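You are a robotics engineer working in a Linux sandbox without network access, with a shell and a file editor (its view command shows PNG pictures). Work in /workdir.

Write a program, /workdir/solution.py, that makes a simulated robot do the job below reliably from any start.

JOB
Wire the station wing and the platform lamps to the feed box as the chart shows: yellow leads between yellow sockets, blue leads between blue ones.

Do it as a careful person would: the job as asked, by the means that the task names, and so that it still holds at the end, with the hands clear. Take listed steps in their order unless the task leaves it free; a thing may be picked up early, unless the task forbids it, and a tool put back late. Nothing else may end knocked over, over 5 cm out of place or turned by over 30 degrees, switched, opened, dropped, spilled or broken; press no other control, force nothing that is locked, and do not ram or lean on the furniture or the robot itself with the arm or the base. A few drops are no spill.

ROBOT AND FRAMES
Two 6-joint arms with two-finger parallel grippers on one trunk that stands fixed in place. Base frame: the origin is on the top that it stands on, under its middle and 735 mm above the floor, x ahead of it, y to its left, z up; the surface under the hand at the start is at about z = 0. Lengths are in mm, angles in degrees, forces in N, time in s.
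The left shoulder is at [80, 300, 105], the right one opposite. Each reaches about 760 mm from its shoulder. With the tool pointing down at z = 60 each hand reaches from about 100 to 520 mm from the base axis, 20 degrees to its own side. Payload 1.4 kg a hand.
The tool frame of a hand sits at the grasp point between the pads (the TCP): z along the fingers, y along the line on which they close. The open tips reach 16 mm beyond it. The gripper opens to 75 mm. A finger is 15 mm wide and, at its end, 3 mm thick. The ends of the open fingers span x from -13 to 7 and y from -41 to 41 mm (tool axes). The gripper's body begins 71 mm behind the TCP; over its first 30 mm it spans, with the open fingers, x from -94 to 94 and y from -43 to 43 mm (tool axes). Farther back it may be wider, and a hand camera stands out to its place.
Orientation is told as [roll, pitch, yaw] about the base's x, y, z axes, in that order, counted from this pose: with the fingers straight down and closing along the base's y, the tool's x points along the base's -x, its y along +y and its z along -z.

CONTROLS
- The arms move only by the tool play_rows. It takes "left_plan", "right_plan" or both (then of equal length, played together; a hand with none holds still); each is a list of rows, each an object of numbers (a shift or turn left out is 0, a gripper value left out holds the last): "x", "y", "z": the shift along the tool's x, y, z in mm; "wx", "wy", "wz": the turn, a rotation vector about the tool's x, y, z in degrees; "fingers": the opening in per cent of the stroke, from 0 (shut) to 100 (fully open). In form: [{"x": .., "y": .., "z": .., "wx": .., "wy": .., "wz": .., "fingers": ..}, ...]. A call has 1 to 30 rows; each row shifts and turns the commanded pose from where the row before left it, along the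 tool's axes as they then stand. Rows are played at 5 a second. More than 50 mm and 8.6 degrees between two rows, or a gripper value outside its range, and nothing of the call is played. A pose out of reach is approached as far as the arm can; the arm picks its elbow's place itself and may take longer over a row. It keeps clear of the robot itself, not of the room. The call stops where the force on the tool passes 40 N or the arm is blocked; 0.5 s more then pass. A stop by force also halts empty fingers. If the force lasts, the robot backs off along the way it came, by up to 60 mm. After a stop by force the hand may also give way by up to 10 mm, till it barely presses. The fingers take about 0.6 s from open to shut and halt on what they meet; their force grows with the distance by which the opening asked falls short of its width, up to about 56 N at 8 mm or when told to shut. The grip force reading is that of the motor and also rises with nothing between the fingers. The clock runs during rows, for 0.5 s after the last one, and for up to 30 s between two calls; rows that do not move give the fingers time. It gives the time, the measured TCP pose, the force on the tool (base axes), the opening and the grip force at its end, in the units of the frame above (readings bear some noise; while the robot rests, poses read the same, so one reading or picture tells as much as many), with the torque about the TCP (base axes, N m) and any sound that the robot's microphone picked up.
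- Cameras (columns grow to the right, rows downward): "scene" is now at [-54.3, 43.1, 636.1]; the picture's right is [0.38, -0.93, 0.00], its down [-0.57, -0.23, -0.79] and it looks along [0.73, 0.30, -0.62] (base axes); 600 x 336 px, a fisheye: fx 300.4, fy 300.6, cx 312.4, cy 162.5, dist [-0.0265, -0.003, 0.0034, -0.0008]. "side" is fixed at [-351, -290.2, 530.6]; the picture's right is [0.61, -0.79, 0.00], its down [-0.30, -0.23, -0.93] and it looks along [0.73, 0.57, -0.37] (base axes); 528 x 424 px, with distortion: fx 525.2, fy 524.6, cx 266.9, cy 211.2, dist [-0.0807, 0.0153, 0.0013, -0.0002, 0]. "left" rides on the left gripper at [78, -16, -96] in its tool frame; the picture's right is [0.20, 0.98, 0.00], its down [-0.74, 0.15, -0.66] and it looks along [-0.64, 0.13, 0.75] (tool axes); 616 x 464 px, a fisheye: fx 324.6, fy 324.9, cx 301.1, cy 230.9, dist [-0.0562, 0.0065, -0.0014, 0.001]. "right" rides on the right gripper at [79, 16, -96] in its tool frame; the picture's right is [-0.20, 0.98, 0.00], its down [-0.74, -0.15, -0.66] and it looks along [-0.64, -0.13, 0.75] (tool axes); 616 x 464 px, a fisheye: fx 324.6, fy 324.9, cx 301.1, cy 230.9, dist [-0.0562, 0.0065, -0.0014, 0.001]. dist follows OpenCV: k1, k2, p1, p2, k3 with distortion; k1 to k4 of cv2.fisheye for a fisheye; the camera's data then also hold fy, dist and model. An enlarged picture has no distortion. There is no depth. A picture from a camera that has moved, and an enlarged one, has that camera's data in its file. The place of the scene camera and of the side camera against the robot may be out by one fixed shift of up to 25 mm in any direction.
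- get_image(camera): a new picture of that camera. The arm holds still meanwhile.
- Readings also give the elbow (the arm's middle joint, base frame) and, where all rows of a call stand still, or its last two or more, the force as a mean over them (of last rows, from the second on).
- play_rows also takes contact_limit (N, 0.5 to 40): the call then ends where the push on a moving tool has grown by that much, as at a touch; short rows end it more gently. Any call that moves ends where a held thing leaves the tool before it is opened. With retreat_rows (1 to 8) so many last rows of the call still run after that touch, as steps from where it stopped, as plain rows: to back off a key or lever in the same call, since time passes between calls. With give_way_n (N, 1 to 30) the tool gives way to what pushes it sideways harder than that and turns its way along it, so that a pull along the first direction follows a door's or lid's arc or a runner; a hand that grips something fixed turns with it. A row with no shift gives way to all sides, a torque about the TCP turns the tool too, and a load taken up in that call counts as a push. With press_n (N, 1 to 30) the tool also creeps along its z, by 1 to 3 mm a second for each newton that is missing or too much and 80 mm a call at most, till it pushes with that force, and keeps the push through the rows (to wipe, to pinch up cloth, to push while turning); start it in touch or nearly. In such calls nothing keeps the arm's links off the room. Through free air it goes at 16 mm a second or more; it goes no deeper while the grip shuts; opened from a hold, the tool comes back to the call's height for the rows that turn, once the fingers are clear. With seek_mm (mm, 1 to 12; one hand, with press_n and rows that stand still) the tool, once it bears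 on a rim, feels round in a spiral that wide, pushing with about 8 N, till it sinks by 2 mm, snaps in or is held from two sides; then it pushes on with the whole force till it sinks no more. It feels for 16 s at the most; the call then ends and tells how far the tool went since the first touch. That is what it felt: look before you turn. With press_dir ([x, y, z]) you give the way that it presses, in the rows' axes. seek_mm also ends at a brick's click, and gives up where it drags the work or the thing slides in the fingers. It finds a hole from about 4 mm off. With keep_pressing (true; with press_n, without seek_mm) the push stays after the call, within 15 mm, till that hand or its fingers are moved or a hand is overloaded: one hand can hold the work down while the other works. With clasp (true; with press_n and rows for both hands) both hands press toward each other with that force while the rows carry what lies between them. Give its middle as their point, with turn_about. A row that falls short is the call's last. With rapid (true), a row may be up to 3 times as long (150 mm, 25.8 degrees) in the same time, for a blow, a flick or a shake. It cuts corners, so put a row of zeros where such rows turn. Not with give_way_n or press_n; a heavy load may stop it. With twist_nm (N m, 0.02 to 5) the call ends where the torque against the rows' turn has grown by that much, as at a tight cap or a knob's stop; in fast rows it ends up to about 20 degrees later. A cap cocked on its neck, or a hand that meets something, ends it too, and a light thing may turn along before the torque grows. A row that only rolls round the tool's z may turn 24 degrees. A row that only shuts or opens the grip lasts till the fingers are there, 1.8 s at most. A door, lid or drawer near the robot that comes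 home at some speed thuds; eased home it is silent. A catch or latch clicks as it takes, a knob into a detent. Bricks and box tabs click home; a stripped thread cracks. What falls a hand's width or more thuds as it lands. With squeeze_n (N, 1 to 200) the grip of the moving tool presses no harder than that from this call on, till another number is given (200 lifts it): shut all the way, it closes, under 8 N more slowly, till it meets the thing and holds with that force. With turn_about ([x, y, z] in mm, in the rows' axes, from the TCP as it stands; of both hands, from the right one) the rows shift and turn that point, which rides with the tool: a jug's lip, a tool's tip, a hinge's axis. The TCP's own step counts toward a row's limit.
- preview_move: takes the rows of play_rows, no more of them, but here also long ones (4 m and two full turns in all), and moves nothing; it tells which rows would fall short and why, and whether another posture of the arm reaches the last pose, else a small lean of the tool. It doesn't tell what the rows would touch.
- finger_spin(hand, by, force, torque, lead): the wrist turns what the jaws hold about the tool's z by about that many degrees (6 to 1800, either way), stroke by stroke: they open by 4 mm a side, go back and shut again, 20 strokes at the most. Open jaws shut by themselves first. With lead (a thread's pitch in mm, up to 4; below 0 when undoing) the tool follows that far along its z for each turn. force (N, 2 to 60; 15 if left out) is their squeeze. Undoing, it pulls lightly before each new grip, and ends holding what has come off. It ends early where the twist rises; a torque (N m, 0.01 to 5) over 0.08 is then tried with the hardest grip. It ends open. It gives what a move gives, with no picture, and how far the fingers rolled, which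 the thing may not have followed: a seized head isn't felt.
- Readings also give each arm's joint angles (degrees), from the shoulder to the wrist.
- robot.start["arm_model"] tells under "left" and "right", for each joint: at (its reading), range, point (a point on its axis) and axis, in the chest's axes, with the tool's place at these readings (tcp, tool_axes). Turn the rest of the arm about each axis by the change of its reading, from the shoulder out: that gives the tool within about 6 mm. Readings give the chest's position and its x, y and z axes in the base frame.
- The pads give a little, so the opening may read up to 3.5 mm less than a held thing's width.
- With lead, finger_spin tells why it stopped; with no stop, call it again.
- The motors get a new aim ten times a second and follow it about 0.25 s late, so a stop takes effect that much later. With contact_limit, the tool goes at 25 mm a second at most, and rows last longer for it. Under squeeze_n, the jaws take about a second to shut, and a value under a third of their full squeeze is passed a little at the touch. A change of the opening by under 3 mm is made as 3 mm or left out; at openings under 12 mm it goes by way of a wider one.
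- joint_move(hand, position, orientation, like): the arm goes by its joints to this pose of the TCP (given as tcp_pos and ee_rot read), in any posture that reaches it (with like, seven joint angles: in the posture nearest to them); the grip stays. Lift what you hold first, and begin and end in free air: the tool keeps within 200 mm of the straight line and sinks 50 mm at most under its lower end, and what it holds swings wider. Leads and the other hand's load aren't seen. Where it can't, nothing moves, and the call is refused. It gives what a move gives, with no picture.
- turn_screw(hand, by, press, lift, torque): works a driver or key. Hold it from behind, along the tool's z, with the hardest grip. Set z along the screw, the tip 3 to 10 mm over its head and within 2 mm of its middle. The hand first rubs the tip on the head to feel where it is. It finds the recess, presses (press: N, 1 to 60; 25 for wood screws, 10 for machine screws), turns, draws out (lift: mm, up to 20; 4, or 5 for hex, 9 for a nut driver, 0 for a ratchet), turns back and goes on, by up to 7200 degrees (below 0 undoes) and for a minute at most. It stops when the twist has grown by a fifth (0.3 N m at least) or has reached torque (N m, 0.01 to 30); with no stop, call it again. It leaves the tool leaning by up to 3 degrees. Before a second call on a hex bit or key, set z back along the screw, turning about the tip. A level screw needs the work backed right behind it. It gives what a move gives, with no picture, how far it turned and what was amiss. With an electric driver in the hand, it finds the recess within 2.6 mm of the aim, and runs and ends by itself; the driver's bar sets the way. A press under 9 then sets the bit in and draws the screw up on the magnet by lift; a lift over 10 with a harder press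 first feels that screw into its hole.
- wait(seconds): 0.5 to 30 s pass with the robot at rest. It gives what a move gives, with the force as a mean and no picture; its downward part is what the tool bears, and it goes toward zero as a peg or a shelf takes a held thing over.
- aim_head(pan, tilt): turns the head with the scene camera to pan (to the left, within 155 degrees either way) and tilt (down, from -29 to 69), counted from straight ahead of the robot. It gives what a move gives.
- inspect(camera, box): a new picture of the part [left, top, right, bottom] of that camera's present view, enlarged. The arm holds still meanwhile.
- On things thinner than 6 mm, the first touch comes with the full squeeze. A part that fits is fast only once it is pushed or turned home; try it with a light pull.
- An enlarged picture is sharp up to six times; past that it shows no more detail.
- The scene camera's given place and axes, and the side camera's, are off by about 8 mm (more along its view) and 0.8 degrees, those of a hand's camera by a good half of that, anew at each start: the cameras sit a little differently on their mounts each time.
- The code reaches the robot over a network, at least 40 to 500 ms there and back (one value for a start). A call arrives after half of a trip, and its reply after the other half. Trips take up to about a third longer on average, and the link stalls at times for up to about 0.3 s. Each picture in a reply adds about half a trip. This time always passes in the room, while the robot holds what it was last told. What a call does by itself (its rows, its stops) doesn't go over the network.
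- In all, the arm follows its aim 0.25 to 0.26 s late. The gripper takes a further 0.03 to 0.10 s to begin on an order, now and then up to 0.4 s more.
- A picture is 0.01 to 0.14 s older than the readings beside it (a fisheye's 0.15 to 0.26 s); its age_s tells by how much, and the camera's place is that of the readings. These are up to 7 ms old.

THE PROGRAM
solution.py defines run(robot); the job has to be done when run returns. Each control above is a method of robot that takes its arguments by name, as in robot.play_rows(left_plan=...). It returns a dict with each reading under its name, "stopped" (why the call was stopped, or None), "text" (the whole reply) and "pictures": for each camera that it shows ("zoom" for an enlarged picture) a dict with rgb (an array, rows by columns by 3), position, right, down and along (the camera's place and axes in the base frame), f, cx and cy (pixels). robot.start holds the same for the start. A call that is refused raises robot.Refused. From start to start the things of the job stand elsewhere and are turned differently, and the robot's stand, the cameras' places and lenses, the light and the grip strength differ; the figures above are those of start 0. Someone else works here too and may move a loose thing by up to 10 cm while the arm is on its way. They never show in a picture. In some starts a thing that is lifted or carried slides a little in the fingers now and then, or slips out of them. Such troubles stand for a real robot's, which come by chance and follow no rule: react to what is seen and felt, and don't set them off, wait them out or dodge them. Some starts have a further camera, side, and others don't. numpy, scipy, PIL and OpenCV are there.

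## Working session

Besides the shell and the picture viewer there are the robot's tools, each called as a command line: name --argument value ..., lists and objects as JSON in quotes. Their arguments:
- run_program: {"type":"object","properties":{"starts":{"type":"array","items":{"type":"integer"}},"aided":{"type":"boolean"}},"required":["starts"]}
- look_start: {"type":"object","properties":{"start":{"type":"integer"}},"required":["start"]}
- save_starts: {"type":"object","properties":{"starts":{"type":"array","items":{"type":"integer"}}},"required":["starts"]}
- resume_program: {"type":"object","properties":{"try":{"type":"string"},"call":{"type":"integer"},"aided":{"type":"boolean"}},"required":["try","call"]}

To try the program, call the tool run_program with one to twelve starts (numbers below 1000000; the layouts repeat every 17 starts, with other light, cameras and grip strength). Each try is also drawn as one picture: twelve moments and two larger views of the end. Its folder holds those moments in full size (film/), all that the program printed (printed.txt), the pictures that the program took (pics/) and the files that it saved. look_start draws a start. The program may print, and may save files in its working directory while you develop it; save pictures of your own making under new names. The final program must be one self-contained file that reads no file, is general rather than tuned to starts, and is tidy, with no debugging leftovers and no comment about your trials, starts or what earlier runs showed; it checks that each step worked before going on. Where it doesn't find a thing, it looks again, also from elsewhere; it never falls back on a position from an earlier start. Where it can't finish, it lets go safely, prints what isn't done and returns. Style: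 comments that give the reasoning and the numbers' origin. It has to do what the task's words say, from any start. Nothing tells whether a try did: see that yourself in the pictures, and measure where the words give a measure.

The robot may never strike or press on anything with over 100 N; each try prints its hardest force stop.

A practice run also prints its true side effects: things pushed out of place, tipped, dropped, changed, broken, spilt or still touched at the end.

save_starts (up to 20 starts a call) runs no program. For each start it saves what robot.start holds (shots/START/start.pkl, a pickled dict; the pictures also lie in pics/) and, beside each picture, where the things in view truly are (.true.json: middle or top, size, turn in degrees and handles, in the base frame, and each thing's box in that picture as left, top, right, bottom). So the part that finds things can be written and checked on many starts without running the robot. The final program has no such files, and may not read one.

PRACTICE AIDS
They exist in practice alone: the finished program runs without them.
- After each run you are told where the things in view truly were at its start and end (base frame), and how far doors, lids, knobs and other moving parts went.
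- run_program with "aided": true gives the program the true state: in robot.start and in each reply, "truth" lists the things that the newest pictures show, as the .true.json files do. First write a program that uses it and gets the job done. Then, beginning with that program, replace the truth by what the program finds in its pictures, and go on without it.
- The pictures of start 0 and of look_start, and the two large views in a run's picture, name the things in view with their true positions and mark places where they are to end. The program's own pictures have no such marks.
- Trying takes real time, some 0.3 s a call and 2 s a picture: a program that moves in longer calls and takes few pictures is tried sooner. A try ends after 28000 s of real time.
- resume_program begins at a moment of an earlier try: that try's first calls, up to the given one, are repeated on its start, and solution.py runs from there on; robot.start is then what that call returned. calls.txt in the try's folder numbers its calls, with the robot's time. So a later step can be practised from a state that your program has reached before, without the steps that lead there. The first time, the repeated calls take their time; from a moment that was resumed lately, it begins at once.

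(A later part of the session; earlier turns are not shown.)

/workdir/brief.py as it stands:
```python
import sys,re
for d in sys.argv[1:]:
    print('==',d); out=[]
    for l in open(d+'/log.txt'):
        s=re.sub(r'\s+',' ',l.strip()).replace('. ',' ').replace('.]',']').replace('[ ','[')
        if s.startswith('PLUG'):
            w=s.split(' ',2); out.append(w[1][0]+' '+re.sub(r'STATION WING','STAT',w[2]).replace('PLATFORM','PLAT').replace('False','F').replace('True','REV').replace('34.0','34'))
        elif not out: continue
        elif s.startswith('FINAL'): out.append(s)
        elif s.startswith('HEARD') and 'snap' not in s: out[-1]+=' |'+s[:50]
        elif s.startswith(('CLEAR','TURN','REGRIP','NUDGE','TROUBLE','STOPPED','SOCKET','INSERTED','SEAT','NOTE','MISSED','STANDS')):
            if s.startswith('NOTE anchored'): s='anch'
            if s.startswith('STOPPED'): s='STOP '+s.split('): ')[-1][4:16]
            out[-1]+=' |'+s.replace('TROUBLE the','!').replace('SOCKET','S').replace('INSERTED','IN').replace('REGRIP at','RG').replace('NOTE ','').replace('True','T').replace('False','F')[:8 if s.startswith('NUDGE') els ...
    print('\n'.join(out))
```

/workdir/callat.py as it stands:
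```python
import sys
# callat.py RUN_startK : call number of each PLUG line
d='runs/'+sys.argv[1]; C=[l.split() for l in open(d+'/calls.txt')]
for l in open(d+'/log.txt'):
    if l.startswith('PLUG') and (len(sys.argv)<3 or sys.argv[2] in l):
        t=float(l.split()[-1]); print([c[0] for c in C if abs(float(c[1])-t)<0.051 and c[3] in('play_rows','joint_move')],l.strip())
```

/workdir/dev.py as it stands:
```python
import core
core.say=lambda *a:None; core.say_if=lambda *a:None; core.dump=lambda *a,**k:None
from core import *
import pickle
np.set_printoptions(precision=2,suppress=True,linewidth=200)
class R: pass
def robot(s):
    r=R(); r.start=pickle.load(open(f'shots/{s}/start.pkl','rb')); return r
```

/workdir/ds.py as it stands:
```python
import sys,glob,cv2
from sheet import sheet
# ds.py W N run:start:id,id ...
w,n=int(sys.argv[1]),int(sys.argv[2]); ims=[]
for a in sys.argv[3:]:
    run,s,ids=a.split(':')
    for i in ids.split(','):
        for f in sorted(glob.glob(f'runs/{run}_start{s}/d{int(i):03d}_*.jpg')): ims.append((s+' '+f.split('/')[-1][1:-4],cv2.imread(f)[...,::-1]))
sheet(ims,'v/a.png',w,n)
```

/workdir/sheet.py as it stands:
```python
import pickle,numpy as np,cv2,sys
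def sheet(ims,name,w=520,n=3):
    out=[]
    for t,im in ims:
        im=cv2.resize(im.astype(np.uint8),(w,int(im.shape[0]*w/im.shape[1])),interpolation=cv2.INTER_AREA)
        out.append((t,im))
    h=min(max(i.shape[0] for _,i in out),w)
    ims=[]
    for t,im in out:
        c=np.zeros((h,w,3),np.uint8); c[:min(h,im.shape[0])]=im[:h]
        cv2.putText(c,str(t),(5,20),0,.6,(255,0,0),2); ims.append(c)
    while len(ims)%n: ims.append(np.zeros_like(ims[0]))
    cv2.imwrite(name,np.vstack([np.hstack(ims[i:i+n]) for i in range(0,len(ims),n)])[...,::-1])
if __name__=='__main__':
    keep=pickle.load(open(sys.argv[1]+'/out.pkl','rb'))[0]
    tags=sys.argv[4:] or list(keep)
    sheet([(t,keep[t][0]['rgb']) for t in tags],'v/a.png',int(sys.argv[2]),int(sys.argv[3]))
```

View /workdir/v/a.png

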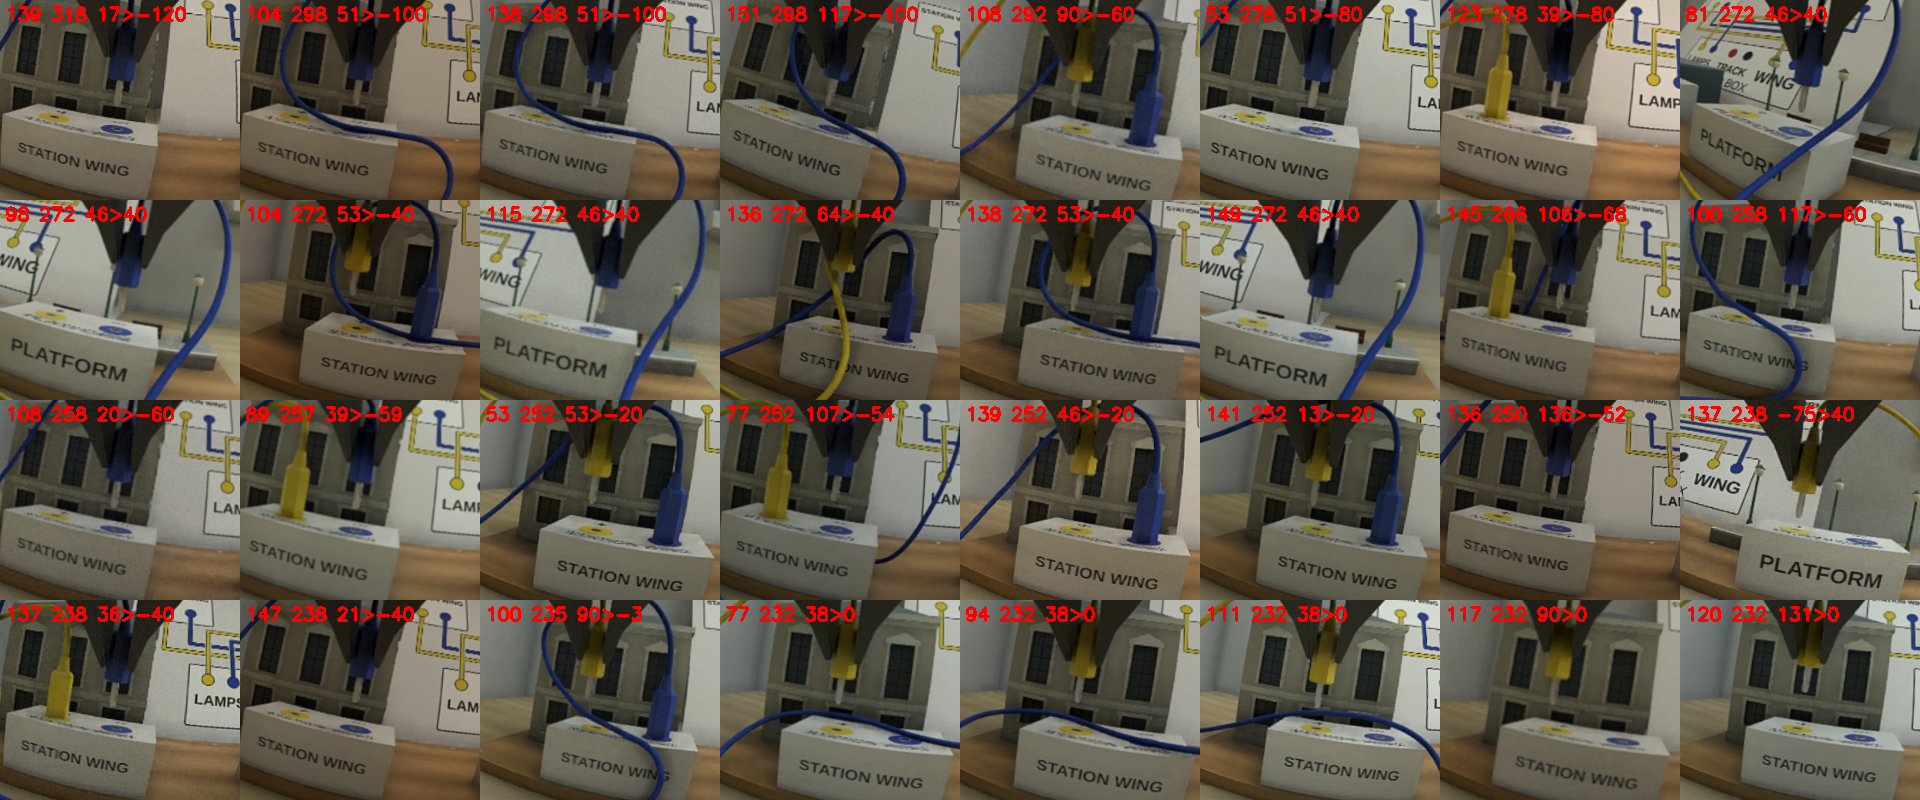

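```bash
cd /workdir && cat fp.py; python3 brief.py runs/024_start111 runs/031_start145 | cut -c1-150 | grep -v FINAL; grep -E "survey$" runs/024_start111/log.txt | head -6 | tr '\n' ' '
```

```text
from dev import *
import time
r=robot(0); arm=Arm(r)
class Top:
    def clutter(self,*a): return 0
for board,cases in ((pose(turn(-45.3*EZ),(481,193,0)),[((-74,51),-102,5),((-55,108),-104,-25),((-56,261),-157,-38),((-42,-74),119,34),((-129,133),-79,5),((-172,120),-120,5)]),(pose(np.eye(3),(421,379,0)),[((-57,39),-128,-25),((-146,122),-96,15)]),(pose(np.eye(3),(410,83,0)),[((-75,-14),117,5),((-85,86),-103,15)])):
    hand=Hand(r,arm,board); pk=Picker(hand)
    for xy,h,t in cases:
        plug=lying(np.array([*xy,5.6]),h); obs=hand.obstacles(plug,[]); t0=time.time()
        p=pk.free_place(plug,'blue',(t,t==34,0),obs,Top(),None)
        print(xy,h,t,apply(p,MIDDLE).round(0),round(heading_of(p[:3,0])),round(time.time()-t0,1),pk.best_grip(plug,'blue',obs,Top()))
== runs/024_start111
b STAT [-39 106 6] -94 (-25, F, 2) 1.1 28.2 |NUDGE 12
y PLAT [-36 -115 5] 83 (25, F, -2) -1.8 66.5 |NUDGE 12
y PLAT [-49 -114 5] 91 (5, F, 0) 4.2 102.9 |RG [-130 -120 6] 91 |S -197.8 0 |IN T 14.0 197.1 |STANDS -197.8 0.68
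b STAT [-54 108 6] -104 (-5, F, -2) 3.3 200.9 |! plug is not in the fingers |STANDS -197.8 0.68
b STAT [-55 108 6] -104 (-25, F, -2) 2.3 237.6 |NUDGE 12 |STANDS -197.8 0.69
b PLAT [-187 -54 5] 87 (25, F, 0) 18.3 276.9 |RG [-150 -60 6] 87 |S -231.8 0 |IN T 13.9 356.4 |STANDS -197.8 0.69
y STAT [-184 38 5] -112 (15, F, 0) 18.2 360.2 |RG [-150 0 6] -72 |S 231.8 0 |IN T 13.5 438.8 |STANDS -197.8 0.69
b STAT [-55 108 6] -104 (-25, F, 0) 13.2 443.0 |RG [-110 40 6] -64 |! plug does not sit well in the fing |STANDS -197.8 0.68
b STAT [-117 42 6] -87 (15, F, 0) 10.8 513.4 |RG [-130 40 6] -67 |! plug does not sit well in the fing |STANDS -197.8 0.7
b STAT [-135 42 6] -91 (15, F, 0) 15.9 578.2 |RG [-110 20 6] -71 |! plug does not sit well in the fing |STANDS -197.8 0.7
y WING [-222 53 6] -109 (15, F, 0) 20.0 640.7 |RG [-170 20 6] -69 |! plug does not sit well in the fing |STANDS -197.8 0.7
y WING [-171 18 6] -83 (15, F, 0) 20.0 708.8 |RG [-170 -20 6] -83 |S -60.95 40 |IN T 14.0 788.2 |STANDS -197.8 0.69
b WING [-95 109 5] -95 (-25, F, -2) 20.0 792.0 |RG [-130 80 6] -55 |! plug does not sit well in the fing |STANDS -197.8 0.68
b WING [-133 83 6] -68 (15, F, 0) 20.0 861.1 |RG [-130 60 6] -58 |! plug does not sit well in the fing |STANDS -197.8 0.71
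b WING [-134 64 6] -75 (15, F, 0) 15.4 926.3 |RG [-150 20 6] -75 |! plug does not sit well in the fing |STANDS -197.8 0.7
b STAT [-68 71 5] -114 (-25, F, 0) 17.6 991.7 |RG [-90 0 6] -74 |STOP held thing l |! plug does not sit well in the fing |anch |STANDS -197.8 0.69
b LAMPS [-227 -56 6] 127 (34, F, 0) 20.0 1064.7 |S 60.95 0 |IN T 13.7 1136.8 |STANDS -60.95 0.72 |STANDS -197.8 0.68
b WING [-92 6 6] -89 (15, F, 0) 16.6 1140.4 |RG [-90 -20 6] -79 |S -94.95 40 |HEARD ['heard: thud'] 1191.0 |STOP held thing l |! way to the socket is 
y LAMPS [-82 -109 6] 98 (34, F, -2) 3.4 1209.1 |S 94.95 0 |IN T 12.6 1285.3 |STANDS -94.95 0.0 |STANDS -231.8 0.78 |STANDS -197.8 0.75 |SEAT 94.95 12.
b WING [-116 8 6] -127 (15, F, 0) 8.9 1401.6 |RG [-110 -40 6] -87 |! plug does not sit well in the fing |STANDS -94.95 0.0 |STANDS -231.8 0.8 |STANDS 
b STAT [-108 108 6] -83 (-25, F, 0) 20.0 1467.8 |RG [-130 80 6] -53 |! plug is not in the fingers |STANDS -94.95 0.0 |STANDS -197.8 0.76
b WING [-94 -21 6] -94 (15, F, 0) 20.0 1530.2 |! plug is not in the fingers |STANDS -94.95 0.0 |STANDS -197.8 0.76
b STAT [-101 108 6] -50 (-25, F, 0) 9.8 1570.7 |! plug is not in the fingers |STANDS -94.95 0.0 |STANDS -231.8 0.79 |STANDS -197.8 0.77
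b WING [-94 -21 6] -94 (-5, F, 0) 20.0 1609.3 |! plug is not in the fingers |STANDS -94.95 0.0 |STANDS -231.8 0.79 |STANDS -197.8 0.79
b STAT [-101 108 5] -51 (15, F, -2) 20.0 1645.7 |! plug is not in the fingers |STANDS -94.95 0.0 |STANDS -231.8 0.79 |STANDS -197.8 0.77
b WING [-94 -21 6] -94 (-25, F, 0) 20.0 1684.0 |! plug is not in the fingers |STANDS -94.95 0.0 |STANDS -231.8 0.79 |STANDS -197.8 0.78 |unseen blue W
b STAT [-101 108 5] -51 (-5, F, 0) 20.0 1723.3 |! plug is not in the fingers |STANDS -94.95 0.0 |STANDS -231.8 0.79 |STANDS -197.8 0.79 |unseen blue W
b STAT [-101 108 5] -51 (-25, F, 0) 9.7 1763.7 |! plug is not in the fingers |STANDS -94.95 0.0 |STANDS -231.8 0.79 |STANDS -197.8 0.76 |unseen blue S
b WING [-94 -21 5] -94 (15, F, 0) 20.0 1826.8 |! plug is not in the fingers |STANDS -94.95 0.0 |STANDS -231.8 0.79 |STANDS -197.8 0.73 |unseen blue ST
b WING [-94 -21 6] -94 (-5, F, 0) 20.0 1897.4 |! plug is not in the fingers |STANDS -94.95 0.0 |STANDS -231.8 0.79 |STANDS -197.8 0.77 |unseen blue ST
== runs/031_start145
b STAT [-39 106 6] -95 (-25, F, 2) 1.4 26.4 |NUDGE 12
y PLAT [-36 -115 5] 83 (15, F, -2) -1.7 65.9 |NUDGE 12
y PLAT [-47 -114 6] 90 (-5, F, 0) 4.0 104.2 |RG [-130 -100 6] 100 |S -197.8 0 |IN T 14.4 188.2
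b STAT [-58 110 6] -107 (-25, F, -2) 0.3 192.2 |NUDGE 15
b STAT [-57 110 6] -107 (-5, F, 0) 11.2 232.7 |RG [-90 -40 6] -87 |! plug does not sit well in the fing |anch
b PLAT [-188 -54 6] 87 (25, F, 0) 18.3 304.9 |RG [-150 -60 6] 87 |S -231.8 0 |IN T 13.8 399.2
y STAT [-185 37 6] -113 (15, F, 0) 18.3 403.0 |RG [-130 0 6] -73 |S 231.8 0 |IN T 14.0 492.7
b STAT [-90 -31 6] -90 (15, F, 0) 20.0 496.9 |RG [-90 -60 6] -90 |! plug does not sit well in the fing
b STAT [-90 -56 6] -88 (34, F, 0) 13.3 564.0 |RG [-110 -80 6] -88 |! plug does not sit well in the fing
b STAT [-100 -68 6] -87 (34, F, 0) 9.5 633.5 |S 197.8 0 |IN F 14.1 723.3
y WING [-221 53 6] -113 (15, F, 0) 20.0 727.2 |RG [-170 20 6] -73 |S -60.95 40 |IN T 13.9 810.1
b WING [-100 109 6] -98 (-25, F, 2) 20.0 814.0 |RG [-90 20 6] -68 |! plug does not sit well in the fing
b WING [-84 15 6] -78 (15, F, 0) 20.0 889.1 |RG [-90 -20 6] -78 |S -94.95 40 |IN T 13.7 974.6 |anch
b LAMPS [-227 -56 6] 129 (34, F, 0) 20.0 979.3 |S 60.95 0 |IN T 13.8 1043.0
y LAMPS [-75 -109 5] 89 (34, F, 0) 8.5 1046.8 |S 94.95 0 |IN T 13.9 1104.1 |STANDS -231.8 0.39
   # 1 survey    # 7 survey    # 12 survey    # 25 survey    # 29 survey    # 35 survey 
```

```bash
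cd /workdir && python3 brief.py runs/031_start149 | cut -c1-230; grep -nE "left the tool|thud" runs/0{22,23,24,31}_start*/log.txt | sed 's/runs.//; s/.log.txt//' | cut -c1-120
```

```text
== runs/031_start149
b PLAT [-57 46 5] 115 (-15, F, 0) 6.0 30.7 |RG [-150 40 6] 125 |S -231.8 0 |IN T 13.8 138.4
b STAT [-76 145 5] -52 (5, F, 0) 18.4 142.4 |RG [-110 -20 6] -52 |S 197.8 0 |IN T 14.1 246.6
y PLAT [-40 -102 6] 120 (25, REV, 2) 1.3 250.7 |NUDGE 15
y PLAT [-58 -105 5] 128 (-25, F, 2) 2.0 293.0 |NUDGE 12
y PLAT [-58 -105 5] 127 (-15, F, 0) 4.3 338.5 |RG [-190 -80 6] 127 |! plug does not sit well in the fing
y STAT [-180 108 6] -67 (15, F, 0) 18.4 415.1 |RG [-150 80 6] -57 |S 231.8 0 |IN T 14.0 531.8
y PLAT [-185 -82 5] 133 (34, F, 0) 9.3 536.2 |S -197.8 0 |IN T 13.2 605.9 |STANDS -197.8 0.78
y WING [-211 91 6] -126 (15, F, 0) 20.0 610.0 |RG [-270 140 6] -176 |S -60.95 40 |STOP held thing l |! hand met something over the socket |anch |STANDS -60.95 0.0 |STANDS -197.8 0.78 |unseen yellow WING
b WING [-108 106 6] -100 (-25, F, 0) 20.0 698.0 |RG [-110 60 6] -60 |S -94.95 40 |! plug has slid in the fingers |STANDS -94.95 0.0 |STANDS -60.95 0.0 |STANDS -197.8 0.78 |unseen yellow WING
b WING [-106 62 6] -89 (5, F, 0) 2.9 793.6 |RG [-130 0 6] -79 |S -94.95 40 |IN T 13.7 903.6 |STANDS -60.95 0.0 |STANDS -197.8 0.78 |unseen yellow WING
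b LAMPS [-88 25 5] 113 (15, F, 0) 5.7 907.4 |RG [-130 60 6] 113 |S 60.95 0 |HEARD ['heard: thud'] 965.2 |STOP held thing l |! way to the socket is blocked |anch |STANDS 60.95 0.0 |STANDS -60.95 0.0 |STANDS -197.8 0.78 |unseen yell
b LAMPS [-101 56 5] 125 (15, F, 0) 5.7 984.9 |! plug is not in the fingers |STANDS 60.95 0.0 |STANDS -60.95 0.0 |STANDS -197.8 0.78 |unseen yellow WING
y LAMPS [-91 -116 5] 140 (5, F, 0) 11.5 1029.0 |RG [-190 -60 6] 140 |S 94.95 0 |IN T 13.9 1119.3 |STANDS 60.95 0.0 |STANDS -60.95 0.0 |STANDS -197.8 0.71 |unseen yellow WING
b LAMPS [-98 58 5] 122 (-5, F, 0) 20.0 1123.2 |RG [-150 80 6] 122 |S 60.95 0 |IN T 13.7 1221.3 |STANDS -60.95 0.0 |STANDS -197.8 0.71 |unseen yellow WING |search 1 |STANDS -60.95 0.0 |STANDS -197.8 0.71
y WING [102 -26 55] -100 (-25, F, 0) 20.0 1233.8 |! plug is not clearly seen |STANDS -60.95 0.0 |STANDS -197.8 0.73 |unseen yellow WING |search 1 |STANDS -60.95 0.0 |STANDS -197.8 0.7 |unseen yellow WING |search 2 |STANDS -60.95 0
y WING [102 -26 55] -99 (-25, F, 0) 20.0 1302.3 |anch |! plug is not clearly seen |STANDS -60.95 0.0 |STANDS -197.8 0.71 |unseen yellow WING |search 1 |STANDS -60.95 0.0 |STANDS -197.8 0.7 |unseen yellow WING |search 2 |STANDS -60
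FINAL [('Sb', 14.1), ('Wb', 13.7), ('Lb', 13.7), ('Pb', 13.8), ('Sy', 14.0), ('Wy', 0.0), ('Ly', 13.9), ('Py', 13.2)]
022_start52:666:STOPPED stopped in row 1 (left hand): the held thing left the tool; the comman 1228.8 [-1.3 -4.7 -3.9  7
023_start101:420:STOPPED stopped in row 10 (left hand): the held thing left the tool; the comma 685.0 [-17.9  20.6  -7.7
023_start92:324:STOPPED stopped in row 3 (left hand): the held thing left the tool; the comman 647.3 [ 0.7  3.3  1.5 -1.
024_start111:587:STOPPED stopped in row 15 (left hand): the held thing left the tool; the comma 1038.7 [ -4.1  13.4 -10.
024_start111:682:  HEARD ['heard: thud'] 1191.0
024_start111:683:STOPPED stopped in row 12 (left hand): the held thing left the tool; the comma 1191.0 [ 33.7 -16.3  40.
024_start117:741:STOPPED stopped in row 9 (left hand): the held thing left the tool; the comman 1218.6 [ 19.9 -23.4  37.
031_start149:536:    ~ 675.8 9 [ 33.  -9. 134.  -5. 115.  14.] [ 1.1  3.4  1.5 -0.7  3.  -0.1] ['stopped in row 3 (left 
031_start149:537:STOPPED stopped in row 3 (left hand): the held thing left the tool; the comman 675.8 [ 1.1  3.4  1.5 -0
031_start149:750:  HEARD ['heard: thud'] 965.2
031_start149:751:    ~ 965.2 19 [ 17.   3. 115.  40. 124. -93.] [-24.5   3.3  -4.6 -29.1 -76.1  59.6] ['heard: thud', 's
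031_start149:752:STOPPED stopped in row 4 (left hand): the held thing left the tool; the comman 965.2 [-24.5   3.3  -4.6
031_start151:165:    ~ 185.0 5 [-16.  50.  61.  39.  40. -42.] [ 0.4  5.7  3.3  4.3  7.5 -0.4] ['stopped in row 4 (left 
031_start151:166:STOPPED stopped in row 4 (left hand): the held thing left the tool; the comman 185.0 [ 0.4  5.7  3.3  4
```

```bash
cd /workdir && sed -n 515,545p runs/031_start149/log.txt | cut -c1-170; grep -nE "# [0-9]+ (survey|find|lying)$" runs/031_start149/log.txt | sed -n '/^5[3-9][0-9]/p' | head -3; tail -n +960 runs/031_start149/log.txt | grep -vE "^    ~|STANDS|survey (yellow|blue)" | cut -c1-150 | head -30
```

```text
  REGRIP at [-270.  140.    6.] -176
    ~ 644.6 9 [-13.  39.  75.  71. 103. -52.] [ 0.1 -2.3  0.8 -1.   0.8 -1.8] 
    ~ 646.7 6 [-18.  34.  86.  61. 103. -57.] [-0.4 -2.1  0.9 -1.2  1.1 -1.3] 
    ~ 648.8 6 [-18.  33.  87.  61. 103. -57.] [ 0.3  1.1  0.7 -0.8  1.   1. ] 
    ~ 650.6 5 [-17.  35.  87.  61. 105. -57.] [-0.1  2.6  0.5 -0.7 -0.1  0.4] 
  down 2.185760119389533 [-1.1, -1.1, 6.1]
    ~ 654.6 8 [-12.  48.  73.  75. 118. -47.] [-0.1  1.9 -0.5  1.   0.4  0.9] 
  pivoted [ 1.2   1.06 -0.91  4.07  2.99] 0.8 12.0 [-3.3, -1.0, 1.9]
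    ~ 656.5 5 [-12.  48.  73.  75. 119. -46.] [-0.2  1.7 -0.5  0.9  0.2  0.4] 
    ~ 657.7 2 [-11.  48.  73.  76. 119. -47.] [-0.1  0.1  0.  -0.1  0.1  0.1] 
  grip 10.4 660.5
    ~ 662.4 5 [-12.  47.  73.  76. 119. -47.] [ 0.  -2.2  0.  -0.3 -0.1  0.2] 
    ~ 664.3 5 [-12.  44.  71.  81. 119. -47.] [-0.4 -2.3 -1.   1.   1.3 -1. ] 
  held [-4.  0.  6.] [ 5.   0.6 -3.4] 0.84 10.1 new
   # 79 held
  SOCKET -60.95 40
    ~ 670.3 18 [ 33. -14. 134.   2. 112.  17.] [ 0.2 -1.7  1.  -1.4 -0.8  0.9] 
  look 0 [ 0.  -0.  -0.   1.1  0.3 -0.1] 0.89 368
   # 80 aim
  held [-4.  0.  6.] [ 5.1  0.6 -3.5] 0.73 10.1 kept
   # 81 held
    ~ 675.8 9 [ 33.  -9. 134.  -5. 115.  14.] [ 1.1  3.4  1.5 -0.7  3.  -0.1] ['stopped in row 3 (left hand): the held thing left the tool; the commanded pose is now the 
STOPPED stopped in row 3 (left hand): the held thing left the tool; the comman 675.8 [ 1.1  3.4  1.5 -0.7  3.  -0.1] [-1.0, 1.3, 1.4]
TROUBLE the hand met something over the socket
NOTE anchored [0. 0. 0. 0. 0. 0.] [-0.04  0.01  0.   -0.11  0.05  0.07]
    ~ 680.9 16 [-12.  45.  70.  81. 119. -46.] [ 0.   1.4 -1.2  1.3  0.8 -1.3] 
    ~ 682.4 3 [-11.  46.  73.  75. 118. -47.] [ 0.5  1.7  0.8 -1.3 -0.8 -0.9] 
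    ~ 684.4 6 [-11.  46.  74.  75. 119. -47.] [ 0.2  1.6  0.5 -0.9  0.8  1. ] 
    ~ 686.3 5 [-11.  48.  74.  75. 119. -46.] [ 0.2  1.6  0.5 -0.8  0.8  0.7] 
    ~ 687.6 2 [-11.  48.  74.  75. 119. -47.] [ 0.1  0.1 -0.  -0.1 -0.   0.1] 
    ~ 691.2 5 [-11.  46.  74.  75. 119. -47.] [ 0.1 -1.8  0.1 -0.3 -0.   0.1] 
548:   # 82 survey
562:   # 83 find
564:   # 84 lying
   # 142 survey
NOTE unseen yellow WING
NOTE search 1
   # 143 survey
    option yellow WING [102. -26.  55.] -100 -48 26.0 (-25, False, 0) 20.0
PLUG yellow WING [102. -26.  55.] -100 (-25, False, 0) 20.0 1233.8
  look 0 [-0.4  1.9  2.7  3.6  6.6 -7.5] 0.26 67
  look 4 [ -0.4   0.6   0.5 -10.8  -4.6  -3. ] 0.64 163
   # 144 find
  lying [108.2 -13.9  55.8] -100 [ 0. 31.] 0.07 (30, -12, 0, 0)
   # 145 lying
TROUBLE the plug is not clearly seen
   # 146 survey
NOTE unseen yellow WING
NOTE search 1
   # 147 survey
NOTE unseen yellow WING
NOTE search 2
   # 148 survey
NOTE unseen yellow WING
NOTE search 3
   # 149 survey
    option yellow WING [102. -26.  55.] -99 -12 56.0 (-25, False, 0) 20.0
PLUG yellow WING [102. -26.  55.] -99 (-25, False, 0) 20.0 1302.3
NOTE anchored [ 0.38  2.91 -3.04  2.4   0.97  1.12] [-0.09 -0.07  0.1  -0.16 -0.08 -0.12]
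  look 0 [-0.1  1.5  2.5  1.6  7.5 -8.7] 0.25 64
  look 4 [ -0.4   0.5   0.6 -10.2  -3.8  -2.4] 0.6 154
   # 150 find
  lying [107.6 -15.1  54.3] -100 [ 1. -0.] 0.06 (30, -12, 0, 0)
   # 151 lying
```

```bash
cd /workdir && python3 ds.py 640 3 031:149:80,82,144
```

```text
(no output)
```

View /workdir/v/a.png

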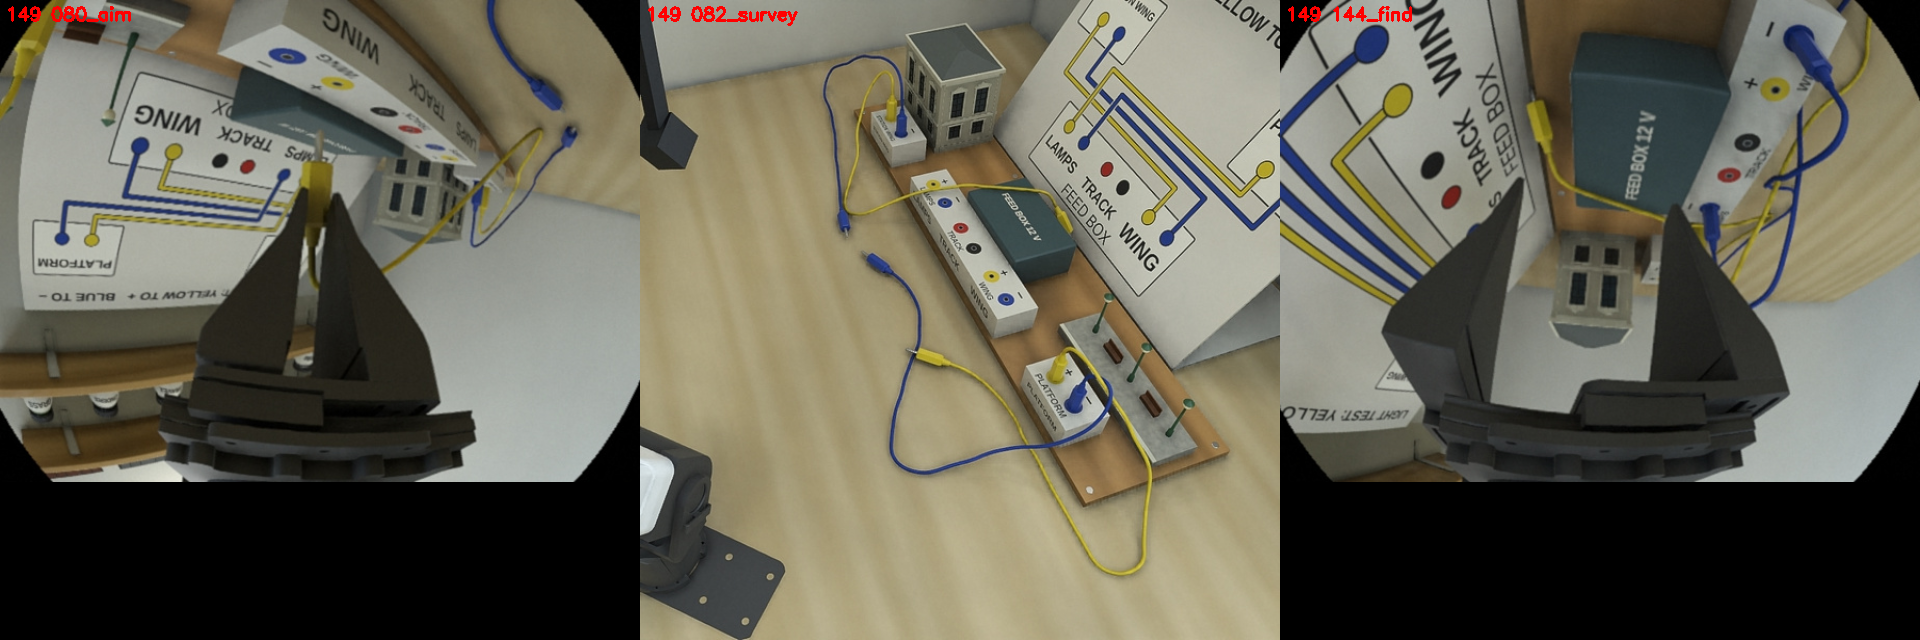

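```bash
cd /workdir
cat piv3.py | head -40; python3 piv3.py runs/031_start* | cut -c1-170 | head -100
```

```text
import sys,re
def nums(s): return [float(x) for x in re.findall(r'-?\d+\.?\d*(?:e-?\d+)?',s)]
for d in sys.argv[1:]:
    L=[l.strip() for l in open(d+'/log.txt') if not l.strip().startswith(('look',))]
    for i,l in enumerate(L):
        if l.startswith('PLUG'): plug=l
        if l.startswith('REGRIP'):
            j=i+1
            while j<len(L) and not L[j].startswith(('SOCKET','TROUBLE')): j+=1
            if j==len(L): continue
            h0=[x for x in L[:i] if x.startswith('held')][-1]; id0=[x for x in L[:i] if x.startswith('#')][-1].split()[1]
            h1=[x for x in L[i:j] if x.startswith('held')]; id1=[x.split()[1] for x in L[i:j] if x.startswith('#')]
            dn=[x for x in L[i:j] if x.startswith('down')]; pv=[x for x in L[i:j] if x.startswith('pivoted')]
            p=nums(plug.split('[')[1]); t=nums(l)
            f=lambda v:' '.join(f'{x:5.1f}' for x in v)
            print(d[14:].ljust(4),'BAD' if L[j].startswith('TROUBLE') else '   ',f'tilt{p[4]:4.0f} turn{(t[3]-p[3]+180)%360-180:5.0f} way{((t[0]-p[0])**2+(t[1]-p[1])**2)**.5:4.0f}','|',f(nums(h0)[:6]),nums(h0)[7],'| dn',f(nums(dn[0])[:1]) if dn else '','pv',f(nums(pv[0])[5:7]) if pv else '','|',f(nums(h1[0])[:8]) if h1 else '',id0,*id1)
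136  BAD tilt -15 turn    0 way 208 |  -1.0 -48.0  -0.0   5.1  -0.9  -0.6 11.1 | dn   4.5 pv  -0.5  12.3 |  -1.0   1.0   1.0   5.7  -0.9  -3.8   0.9  11.4 6 7
136      tilt -25 turn   10 way 107 |   0.0 -59.0  -0.0   3.8  -0.1  -0.7 11.1 | dn   2.9 pv  -0.1  12.3 |   1.0  -3.0  -0.0   3.4  -0.2  -1.1   0.9  11.4 12 13
136      tilt  15 turn   30 way 105 |  -1.0 -20.0   0.0   3.7   0.0  -0.1 11.4 | dn   2.7 pv  -0.0  12.0 |   0.0   0.0   0.0  -1.9  -0.0  -3.9   0.9  10.8 40 41
136      tilt  15 turn   40 way  69 |  -0.0 -19.0   0.0   2.6  -0.3   2.4 11.4 | dn   0.0 pv   0.8  12.3 |  -0.0   1.0   0.0   4.5  -0.2  -1.5   0.9  11.4 70 71
136      tilt  -5 turn   50 way  24 |   1.0 -41.0   1.0   2.1  -0.4   3.0 11.1 | dn   1.2 pv  -0.4  12.0 |  31.0  -2.0   1.0   4.0  -0.4  -0.2   0.9   9.9 83 84
137      tilt  15 turn    0 way  53 |   1.0 -14.0   0.0  -1.1  -1.0   1.3 11.4 | dn   0.2 pv   0.2  12.2 |   1.0  -1.0  -0.0  -1.2  -0.9  -0.1   0.9  11.6 17 18
137      tilt   5 turn   40 way  61 |  -0.0 -30.0   0.0   2.8  -0.8   0.9 11.2 | dn   2.5 pv   0.8  12.2 |  -8.0   1.0   1.0   2.5  -0.7  -2.3   0.9  11.2 36 37
137  BAD tilt -15 turn   40 way  83 |  -0.0 -49.0  -0.0   3.5  -0.7   3.4 11.2 | dn   0.3 pv   0.4  12.1 |   4.0   2.0   1.0   6.8  -0.7  -1.1   0.9  11.2 53 54
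137      tilt  15 turn   10 way  45 |   1.0 -20.0   0.0   1.8  -0.8   2.6 11.2 | dn  -0.9 pv   1.4  12.2 |  -2.0   1.0   1.0   0.3  -0.7  -1.8   0.9  11.4 75 76
137      tilt   5 turn   60 way  85 |   1.0 -29.0   0.0   0.3  -0.7   3.8 11.2 | dn  -1.1 pv   1.2  12.2 |  -1.0   1.0   1.0   1.4  -0.7  -0.7   0.9  11.6 90 91
137      tilt   5 turn   50 way  45 |   0.0 -30.0  -0.0   2.3  -0.7   3.5 11.4 | dn  -0.4 pv  -0.1  12.2 |  -0.0   1.0   1.0   4.3  -0.6  -0.8   0.9  11.4 106 107
137      tilt  -5 turn    0 way  67 |  -0.0 -39.0  -0.0  -0.3  -0.7   2.3 11.2 | dn  -0.2 pv   1.1  12.2 |   1.0   1.0  -0.0  -0.8  -0.7  -0.8   0.9  11.4 142 143
138      tilt   5 turn    0 way 179 |  -0.0 -30.0   0.0   2.1  -0.4   0.9 11.2 | dn   1.4 pv  -0.7  12.3 |  -1.0   0.0   0.0   1.2  -0.4  -1.1   0.9  11.4 19 20
138      tilt  15 turn   20 way  41 |   1.0 -19.0   0.0  -0.3  -0.3   1.0 11.3 | dn  -0.6 pv  -0.2  12.4 |   1.0   3.0   0.0  -1.1  -0.3   0.3   0.9  11.4 63 64
138      tilt  -5 turn    0 way 106 |   1.0 -39.0   0.0   0.9  -0.1   3.5 11.2 | dn  -0.5 pv   0.2  12.3 |   0.0   0.0   0.0  -0.6  -0.2   0.1   0.9  11.4 77 78
138      tilt  15 turn  -50 way  76 |  -1.0 -20.0  -0.0   2.4  -0.1   0.6 11.3 | dn   0.6 pv   1.5  12.2 |  32.0   1.0   0.0   4.9  -0.1  -2.0   0.8  10.0 125 126
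139      tilt -15 turn    0 way 104 |   4.0 -48.0   3.0   1.0  -0.3   2.0 11.2 | dn  -0.4 pv  -0.5  12.2 |   1.0   2.0  -0.0   0.5  -0.4   0.6   0.9  11.5 5 6
139      tilt  -5 turn   20 way 148 |  -1.0 -40.0   0.0   3.2  -0.2   2.2 11.2 | dn   1.7 pv  -0.6  12.2 |   3.0   1.0   2.0   3.9  -0.0  -1.9   0.9  11.5 19 20
139      tilt  15 turn   10 way 101 |  -0.0 -20.0  -0.0   3.3   0.1  -0.1 11.2 | dn   2.7 pv   0.2  12.0 |   0.0   0.0  -0.0   2.3   0.0  -3.1   0.9  10.5 34 35
139      tilt  15 turn  -60 way  82 |  -0.0 -20.0   0.0   0.4   0.2   1.0 11.5 | dn   1.0 pv   1.5  12.2 |   1.0   1.0  -1.0   0.8   0.1  -2.4   0.9  11.5 65 66
139  BAD tilt  15 turn   40 way  66 |   0.0 -20.0   0.0   0.9   0.3  -0.3 11.2 | dn   1.8 pv   1.2  12.0 |  19.0   0.0  -3.0   1.9  -0.1  -6.1   0.7   9.0 78 79
139  BAD tilt  15 turn   20 way  26 |  -1.0 -20.0   0.0   3.0   0.3   0.2 11.2 | dn   1.8 pv   1.1  12.0 |  84
139      tilt  15 turn    0 way  59 |   0.0 -20.0   0.0   1.4   0.3   1.9 11.5 | dn   0.1 pv   1.6  12.0 |  -1.0   1.0   1.0  -0.5   0.3  -2.7   0.9  11.2 89 90
139      tilt   5 turn    0 way  57 |   1.0 -29.0   1.0   0.0   0.1   2.7 11.5 | dn  -0.5 pv   1.0  12.2 |   3.0   1.0   0.0  -1.1   0.1  -1.3   0.9  11.5 115 116
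140  BAD tilt -25 turn   10 way  94 |   4.0 -60.0   1.0   3.7  -2.7   1.5 11.3 | dn   0.2 pv   0.1  12.4 |  -4.0 -12.0  -1.0   1.1  -2.7   3.1   0.7  11.5 10 11
140      tilt -25 turn    0 way  78 |   2.0 -58.0  -0.0   1.2  -1.4   1.9 11.3 | dn   0.3 pv  -0.6  12.4 |   1.0   1.0  -1.0  -0.4  -1.6   1.2   0.8  11.7 16 17
140      tilt  15 turn    0 way  42 |   0.0 -20.0  -1.0   1.6  -1.2   1.3 11.5 | dn   1.2 pv   0.9  12.2 |   1.0   0.0   1.0   0.7  -1.0  -2.1   0.8  11.5 43 44
140      tilt  15 turn    0 way  48 |   0.0 -20.0  -1.0   2.3  -1.1   1.2 11.5 | dn   1.6 pv   1.0  12.2 |   0.0   0.0  -1.0   2.6  -1.1  -2.3   0.8  11.5 69 70
140      tilt  -5 turn   10 way  55 |  -1.0 -40.0  -1.0   1.8  -1.1   2.7 11.3 | dn   0.7 pv   0.4  12.2 |  -1.0  -3.0  -1.0   2.1  -1.1  -0.9   0.8  11.5 81 82
140      tilt  15 turn    0 way  48 |   0.0 -19.0  -1.0  -0.4  -1.2   2.0 11.5 | dn  -1.0 pv   3.3  12.2 |   1.0   0.0   0.0  -1.2  -1.0  -3.7   0.7  10.3 109 110
141      tilt   5 turn    0 way 123 |   0.0 -29.0  -0.0   0.6  -1.3   2.4 11.5 | dn  -0.6 pv   0.8  12.2 |   0.0   3.0  -1.0   1.6  -1.4  -0.5   0.8  11.5 5 6
141      tilt  -5 turn   30 way  89 |  -0.0 -40.0  -0.0   2.2  -1.0   2.6 11.2 | dn   0.3 pv   0.5  12.2 |  -4.0   1.0   0.0   2.3  -1.0  -0.5   0.8  11.5 21 22
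141      tilt  15 turn    0 way  83 |   0.0 -19.0  -0.0   0.1  -0.6   1.6 11.5 | dn  -0.6 pv  -0.8  12.2 |   1.0   2.0  -1.0   0.2  -0.6   0.8   0.8  11.5 42 43
141      tilt  15 turn    0 way  33 |  -1.0 -20.0  -0.0   2.6  -0.4   2.0 11.5 | dn  -0.3 pv   0.2  12.2 |  -1.0   1.0  -0.0   0.5  -0.4  -0.4   0.9  11.5 62 63
141      tilt  15 turn   10 way  53 |   0.0 -19.0  -0.0   0.4  -0.4   1.8 11.5 | dn  -0.8 pv   0.4  12.2 |  -0.0   1.0  -1.0  -1.2  -0.4   0.3   0.8  11.5 79 80
141      tilt   5 turn   30 way  51 |  -1.0 -30.0  -0.0   2.2  -0.3  -0.1 11.2 | dn   2.0 pv  -0.5  12.2 |  30.0  -1.0   0.0   1.8  -0.3   0.2   0.8   9.9 93 94
141      tilt -15 turn   10 way  62 |   1.0 -49.0   0.0   3.2  -0.3   2.3 11.2 | dn   0.8 pv  -2.2  12.2 |  -0.0   2.0  -0.0   2.8  -0.3   0.7   0.9  11.5 119 120
144      tilt  15 turn    0 way  79 |   1.0 -19.0  -0.0   0.2  -0.8   0.9 11.4 | dn  -0.3 pv  -0.9  12.3 |  -0.0   3.0  -1.0   1.0  -0.9  -0.0   0.9  11.4 5 6
144      tilt   5 turn   10 way 105 |  -0.0 -29.0  -0.0   0.5  -0.3   1.6 11.2 | dn   0.3 pv   0.5  12.3 |  -4.0   1.0  -1.0  -1.5  -0.3  -2.0   0.9  11.4 20 21
144  BAD tilt   5 turn   10 way 105 |  28.0 -29.0   7.0   1.6  -0.5  -0.8 9.9 | dn   4.0 pv   0.6  11.0 |  36
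144      tilt  15 turn    0 way  42 |  -0.0 -19.0  -0.0   1.4  -0.4   1.4 11.4 | dn   0.2 pv   1.7  12.3 |  -1.0   1.0   1.0   2.2  -0.1  -2.5   0.9  11.4 57 58
144  BAD tilt   5 turn  -60 way  61 |   0.0 -30.0  -0.0   2.7  -0.4   1.9 11.2 | dn   2.2 pv   2.3  11.9 |  71
144      tilt  15 turn  -20 way  29 |   0.0 -19.0  -0.0   1.0  -0.3   0.6 11.4 | dn   1.8 pv   1.9  12.1 |   1.0  -2.0   2.0   2.5  -0.1  -3.0   0.9  11.2 77 78
144  BAD tilt  15 turn   20 way  43 |  -1.0 -20.0   0.0   2.6  -0.2  -1.0 11.2 | dn   5.5 pv   1.0  10.3 |  90
144      tilt  15 turn   10 way  20 |  -0.0 -19.0  -0.0   0.2  -0.3   0.3 11.4 | dn   0.3 pv   1.8  12.3 |  -1.0   1.0  -2.0   0.2  -0.3  -3.1   0.9  11.0 96 97
145      tilt  -5 turn   10 way  84 |   0.0 -39.0   1.0  -0.1  -1.1   0.5 11.4 | dn   0.3 pv   1.0  12.5 |   0.0   3.0   0.0  -0.8  -1.0  -0.5   0.9  11.8 17 18
145  BAD tilt  -5 turn   20 way 154 |  -0.0 -39.0   0.0   1.6  -0.7   3.0 11.4 | dn  -0.2 pv   0.7  12.5 |  30.0  -6.0   2.0   0.9  -0.8   1.6   0.8  10.1 37 38
145      tilt  25 turn    0 way  38 |   0.0  -9.0   0.0   0.5  -0.7   0.7 11.8 | dn  -0.3 pv   0.4  12.3 |  -0.0   3.0   0.0   0.1  -0.8  -0.2   0.9  11.5 43 44
145      tilt  15 turn   40 way  66 |  -0.0 -20.0   0.0   1.3  -0.6   0.9 11.4 | dn   0.3 pv   1.8  12.2 |  -3.0   0.0   0.0   0.7  -0.6  -2.5   0.9  11.4 58 59
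145  BAD tilt  15 turn    0 way  29 |  -1.0 -20.0   0.0   2.4  -0.4   1.8 11.4 | dn  -0.4 pv   0.9  12.2 |  26.0  -8.0   2.0   0.5  -0.4   0.8   0.7  10.6 72 73
145  BAD tilt  34 turn    0 way  31 |  31.0  -7.0   2.0  -1.8  -1.4  -7.4 10.1 | dn   0.3 pv  -0.5  10.9 |  30.0  -7.0   2.0  -4.7  -0.9  -1.4   0.7  10.1 79 80
145      tilt  15 turn   40 way  61 |   0.0 -19.0   0.0  -0.6  -0.3   1.5 11.4 | dn  -0.7 pv   1.3  12.5 |  -5.0   1.0   0.0   0.2  -0.3  -1.9   0.9  11.4 101 102
145  BAD tilt -25 turn   30 way  90 |  -4.0 -59.0  -2.0   4.1  -0.4   2.0 11.4 | dn   0.9 pv  -1.7  12.3 |  -1.0   1.0  -0.0   5.9  -0.3  -1.5   0.9  11.4 116 117
145      tilt  15 turn    0 way  36 |  -0.0 -20.0   0.0   2.2  -0.2   2.3 11.5 | dn  -1.5 pv   0.9  12.5 |   4.0   1.0   0.0   2.8  -0.2  -0.4   0.9  11.4 122 123
147      tilt  15 turn   10 way  63 |  -0.0 -20.0  -0.0   1.4  -0.7   0.6 11.4 | dn   0.2 pv   1.3  12.3 |  -2.0   1.0  -2.0   0.0  -0.8  -2.4   0.9  11.4 24 25
147      tilt   5 turn   20 way  95 |   1.0 -30.0  -0.0   2.3  -0.6   3.1 11.4 | dn  -0.1 pv  -0.5  12.3 |   1.0  -0.0  -1.0   3.4  -0.7  -0.2   0.9  11.4 37 38
147  BAD tilt   5 turn   70 way  83 |  -0.0 -29.0  -0.0   1.8  -0.6   4.1 11.4 | dn  -1.5 pv   0.2  12.3 |  -3.0  -8.0  -0.0   3.5  -0.5   2.0   0.9  11.4 79 80
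147      tilt  15 turn   20 way  46 |   0.0 -19.0  -0.0   0.5  -0.5   2.5 11.4 | dn  -1.6 pv   1.7  12.3 |  -0.0  -2.0   1.0   0.8  -0.4  -0.4   0.9  11.4 86 87
147      tilt  15 turn    0 way  67 |  -3.0 -19.0  -1.0   1.6  -0.5   1.1 11.4 | dn   0.9 pv   1.2  12.1 |   1.0   1.0  -1.0   2.8  -0.6  -2.5   0.8  11.3 100 101
147      tilt   5 turn   10 way  51 |  14.0 -27.0   3.0  -2.5  -0.5   0.8 11.1 | dn   0.5 pv  -0.8  10.9 |  31.0   3.0  -1.0  -3.4  -0.4   1.1   0.6  11.3 149 150
148  BAD tilt  15 turn  -10 way  93 |  -0.0 -19.0   0.0   2.9  -0.5  -0.2 11.8 | dn   2.2 pv   1.2  12.2 |   1.0  -7.0  -2.0  -0.2  -0.7  -2.2   0.8  11.8 16 17
148      tilt  15 turn    0 way  36 |  -0.0 -20.0  -0.0   0.4  -0.2   1.1 11.8 | dn  -0.4 pv   2.1  12.2 |  13.0   1.0   0.0   0.0  -0.3  -1.5   0.8  11.2 70 71
148  BAD tilt  34 turn  -30 way  82 |   0.0  -0.0  -0.0   6.3  -0.2   0.0 11.8 | dn  -0.5 pv   0.7  12.0 |  -0.0   2.0   0.0   5.8  -0.1   0.1   0.9  11.8 85 86
148      tilt  15 turn    0 way  44 |  -0.0 -19.0  -0.0  -0.3  -0.3   2.0 11.8 | dn  -1.1 pv   2.1  12.2 |  -1.0   2.0  -1.0  -0.4  -0.3  -1.3   0.9  11.8 103 104
149      tilt -15 turn   10 way  93 |   0.0 -48.0   0.0   1.2  -1.2   0.9 11.2 | dn   0.1 pv   1.5  12.2 |   0.0   2.0  -1.0   2.9  -1.3  -1.4   0.9  11.4 5 6
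149      tilt   5 turn    0 way 168 |   0.0 -29.0   0.0   1.1  -1.1   2.6 11.4 | dn  -0.7 pv   1.1  12.2 |  -1.0  -0.0   0.0   0.6  -1.1  -0.3   0.9  11.4 21 22
149  BAD tilt -15 turn    0 way 134 |   1.0 -49.0   1.0   2.2  -0.7   2.2 11.2 | dn  -0.6 pv   0.8  12.2 |   0.0  -7.0   0.0   1.9  -0.7   1.5   0.9  11.4 46 47
149      tilt  15 turn   10 way  41 |  -1.0 -19.0   0.0   2.0  -0.5  -0.5 11.2 | dn   1.7 pv   1.3  12.2 |  -1.0   1.0  -1.0   0.6  -0.6  -2.9   0.8  10.7 53 54
149      tilt  15 turn  -50 way  77 |   0.0 -20.0   1.0   4.0  -0.3  -0.2 10.9 | dn   2.2 pv   0.8  12.0 |  -4.0   0.0   6.0   5.0   0.6  -3.4   0.8  10.1 78 79
149      tilt -25 turn   40 way  46 |   1.0 -64.0   1.0   3.0  -0.3   2.1 11.2 | dn   0.3 pv  -0.3  12.2 |  -8.0  -5.0   1.0   2.7  -0.1   0.5   0.9  11.2 87 88
149      tilt   5 turn   10 way  66 |   4.0 -29.0   1.0   0.9  -0.2   1.2 11.2 | dn   0.3 pv   0.8  12.2 |  32.0   0.0   1.0   2.3  -0.1  -1.2   0.9   9.9 97 98
149      tilt  15 turn    0 way  55 |   0.0 -36.0   1.0   0.0  -0.3  -1.2 11.2 | dn   4.9 pv  -1.5  12.0 |   0.0   2.0   3.0  -0.3   0.0  -3.9   0.9   9.6 110 111
149      tilt   5 turn    0 way 114 |   1.0 -29.0   0.0   0.7  -0.2   2.4 11.4 | dn  -0.5 pv   0.1  12.2 |   0.0  -2.0   0.0   0.9  -0.2   0.0   0.9  11.4 120 121
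149      tilt  -5 turn    0 way  56 |   1.0 -39.0   1.0   1.4  -0.3   1.7 11.2 | dn   0.5 pv  -0.7  12.2 |   1.0   2.0   1.0   0.7  -0.2  -0.7   0.9  11.4 133 134
151      tilt -15 turn    0 way 266 |  19.0 -48.0   9.0   2.6  -2.1  -0.2 9.6 | dn   3.7 pv  -1.2  10.8 |  25.0  -4.0  -3.0  -3.9  -1.0  -0.3   0.5  10.2 16 17
151      tilt  15 turn   10 way  99 |   1.0 -19.0  -1.0  -0.7  -1.5   0.3 11.4 | dn   0.6 pv  -0.2  12.3 | -10.0  -4.0  -1.0  -1.0  -2.5   0.5   0.8  11.4 40 41
151      tilt  -5 turn   10 way 144 |   0.0 -39.0  -0.0   0.5  -0.6   3.1 11.4 | dn  -0.1 pv  -2.6  12.3 |   0.0  -2.0  -1.0  -0.1  -0.7   1.9   0.8  11.4 55 56
151      tilt   5 turn   50 way 113 |  -1.0 -30.0  -1.0   2.1  -0.7   1.9 11.4 | dn   1.7 pv  -1.5  12.3 |  -4.0   2.0  -1.0   1.0  -0.7  -1.0   0.9  11.4 68 69
151      tilt   5 turn  -70 way  90 |  -0.0 -30.0  -0.0   2.1  -0.7   2.6 11.4 | dn   1.4 pv   1.6  12.0 |  31.0  -3.0  -0.0   5.4  -0.7  -1.6   0.7   9.9 82 83
151  BAD tilt   5 turn  -40 way  23 |   0.0 -29.0  -0.0   1.4  -0.7   1.5 11.4 | dn   1.8 pv  -0.5  12.3 |  -3.0   1.0   2.0   6.7  -0.1  -2.6   0.8  11.1 91 92
151      tilt   5 turn   30 way  44 |   3.0 -30.0   1.0   1.3  -0.7   2.4 11.4 | dn   0.8 pv   0.3  12.3 |  33.0   1.0  -0.0   2.4  -0.6  -0.6   0.8  10.2 98 99
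151      tilt  15 turn  -10 way  37 |   3.0 -19.0  -0.0   1.5  -0.6   0.5 11.4 | dn   1.2 pv   1.2  12.0 |   3.0   1.0  -1.0   2.4  -0.8  -2.6   0.8  11.1 111 112
```

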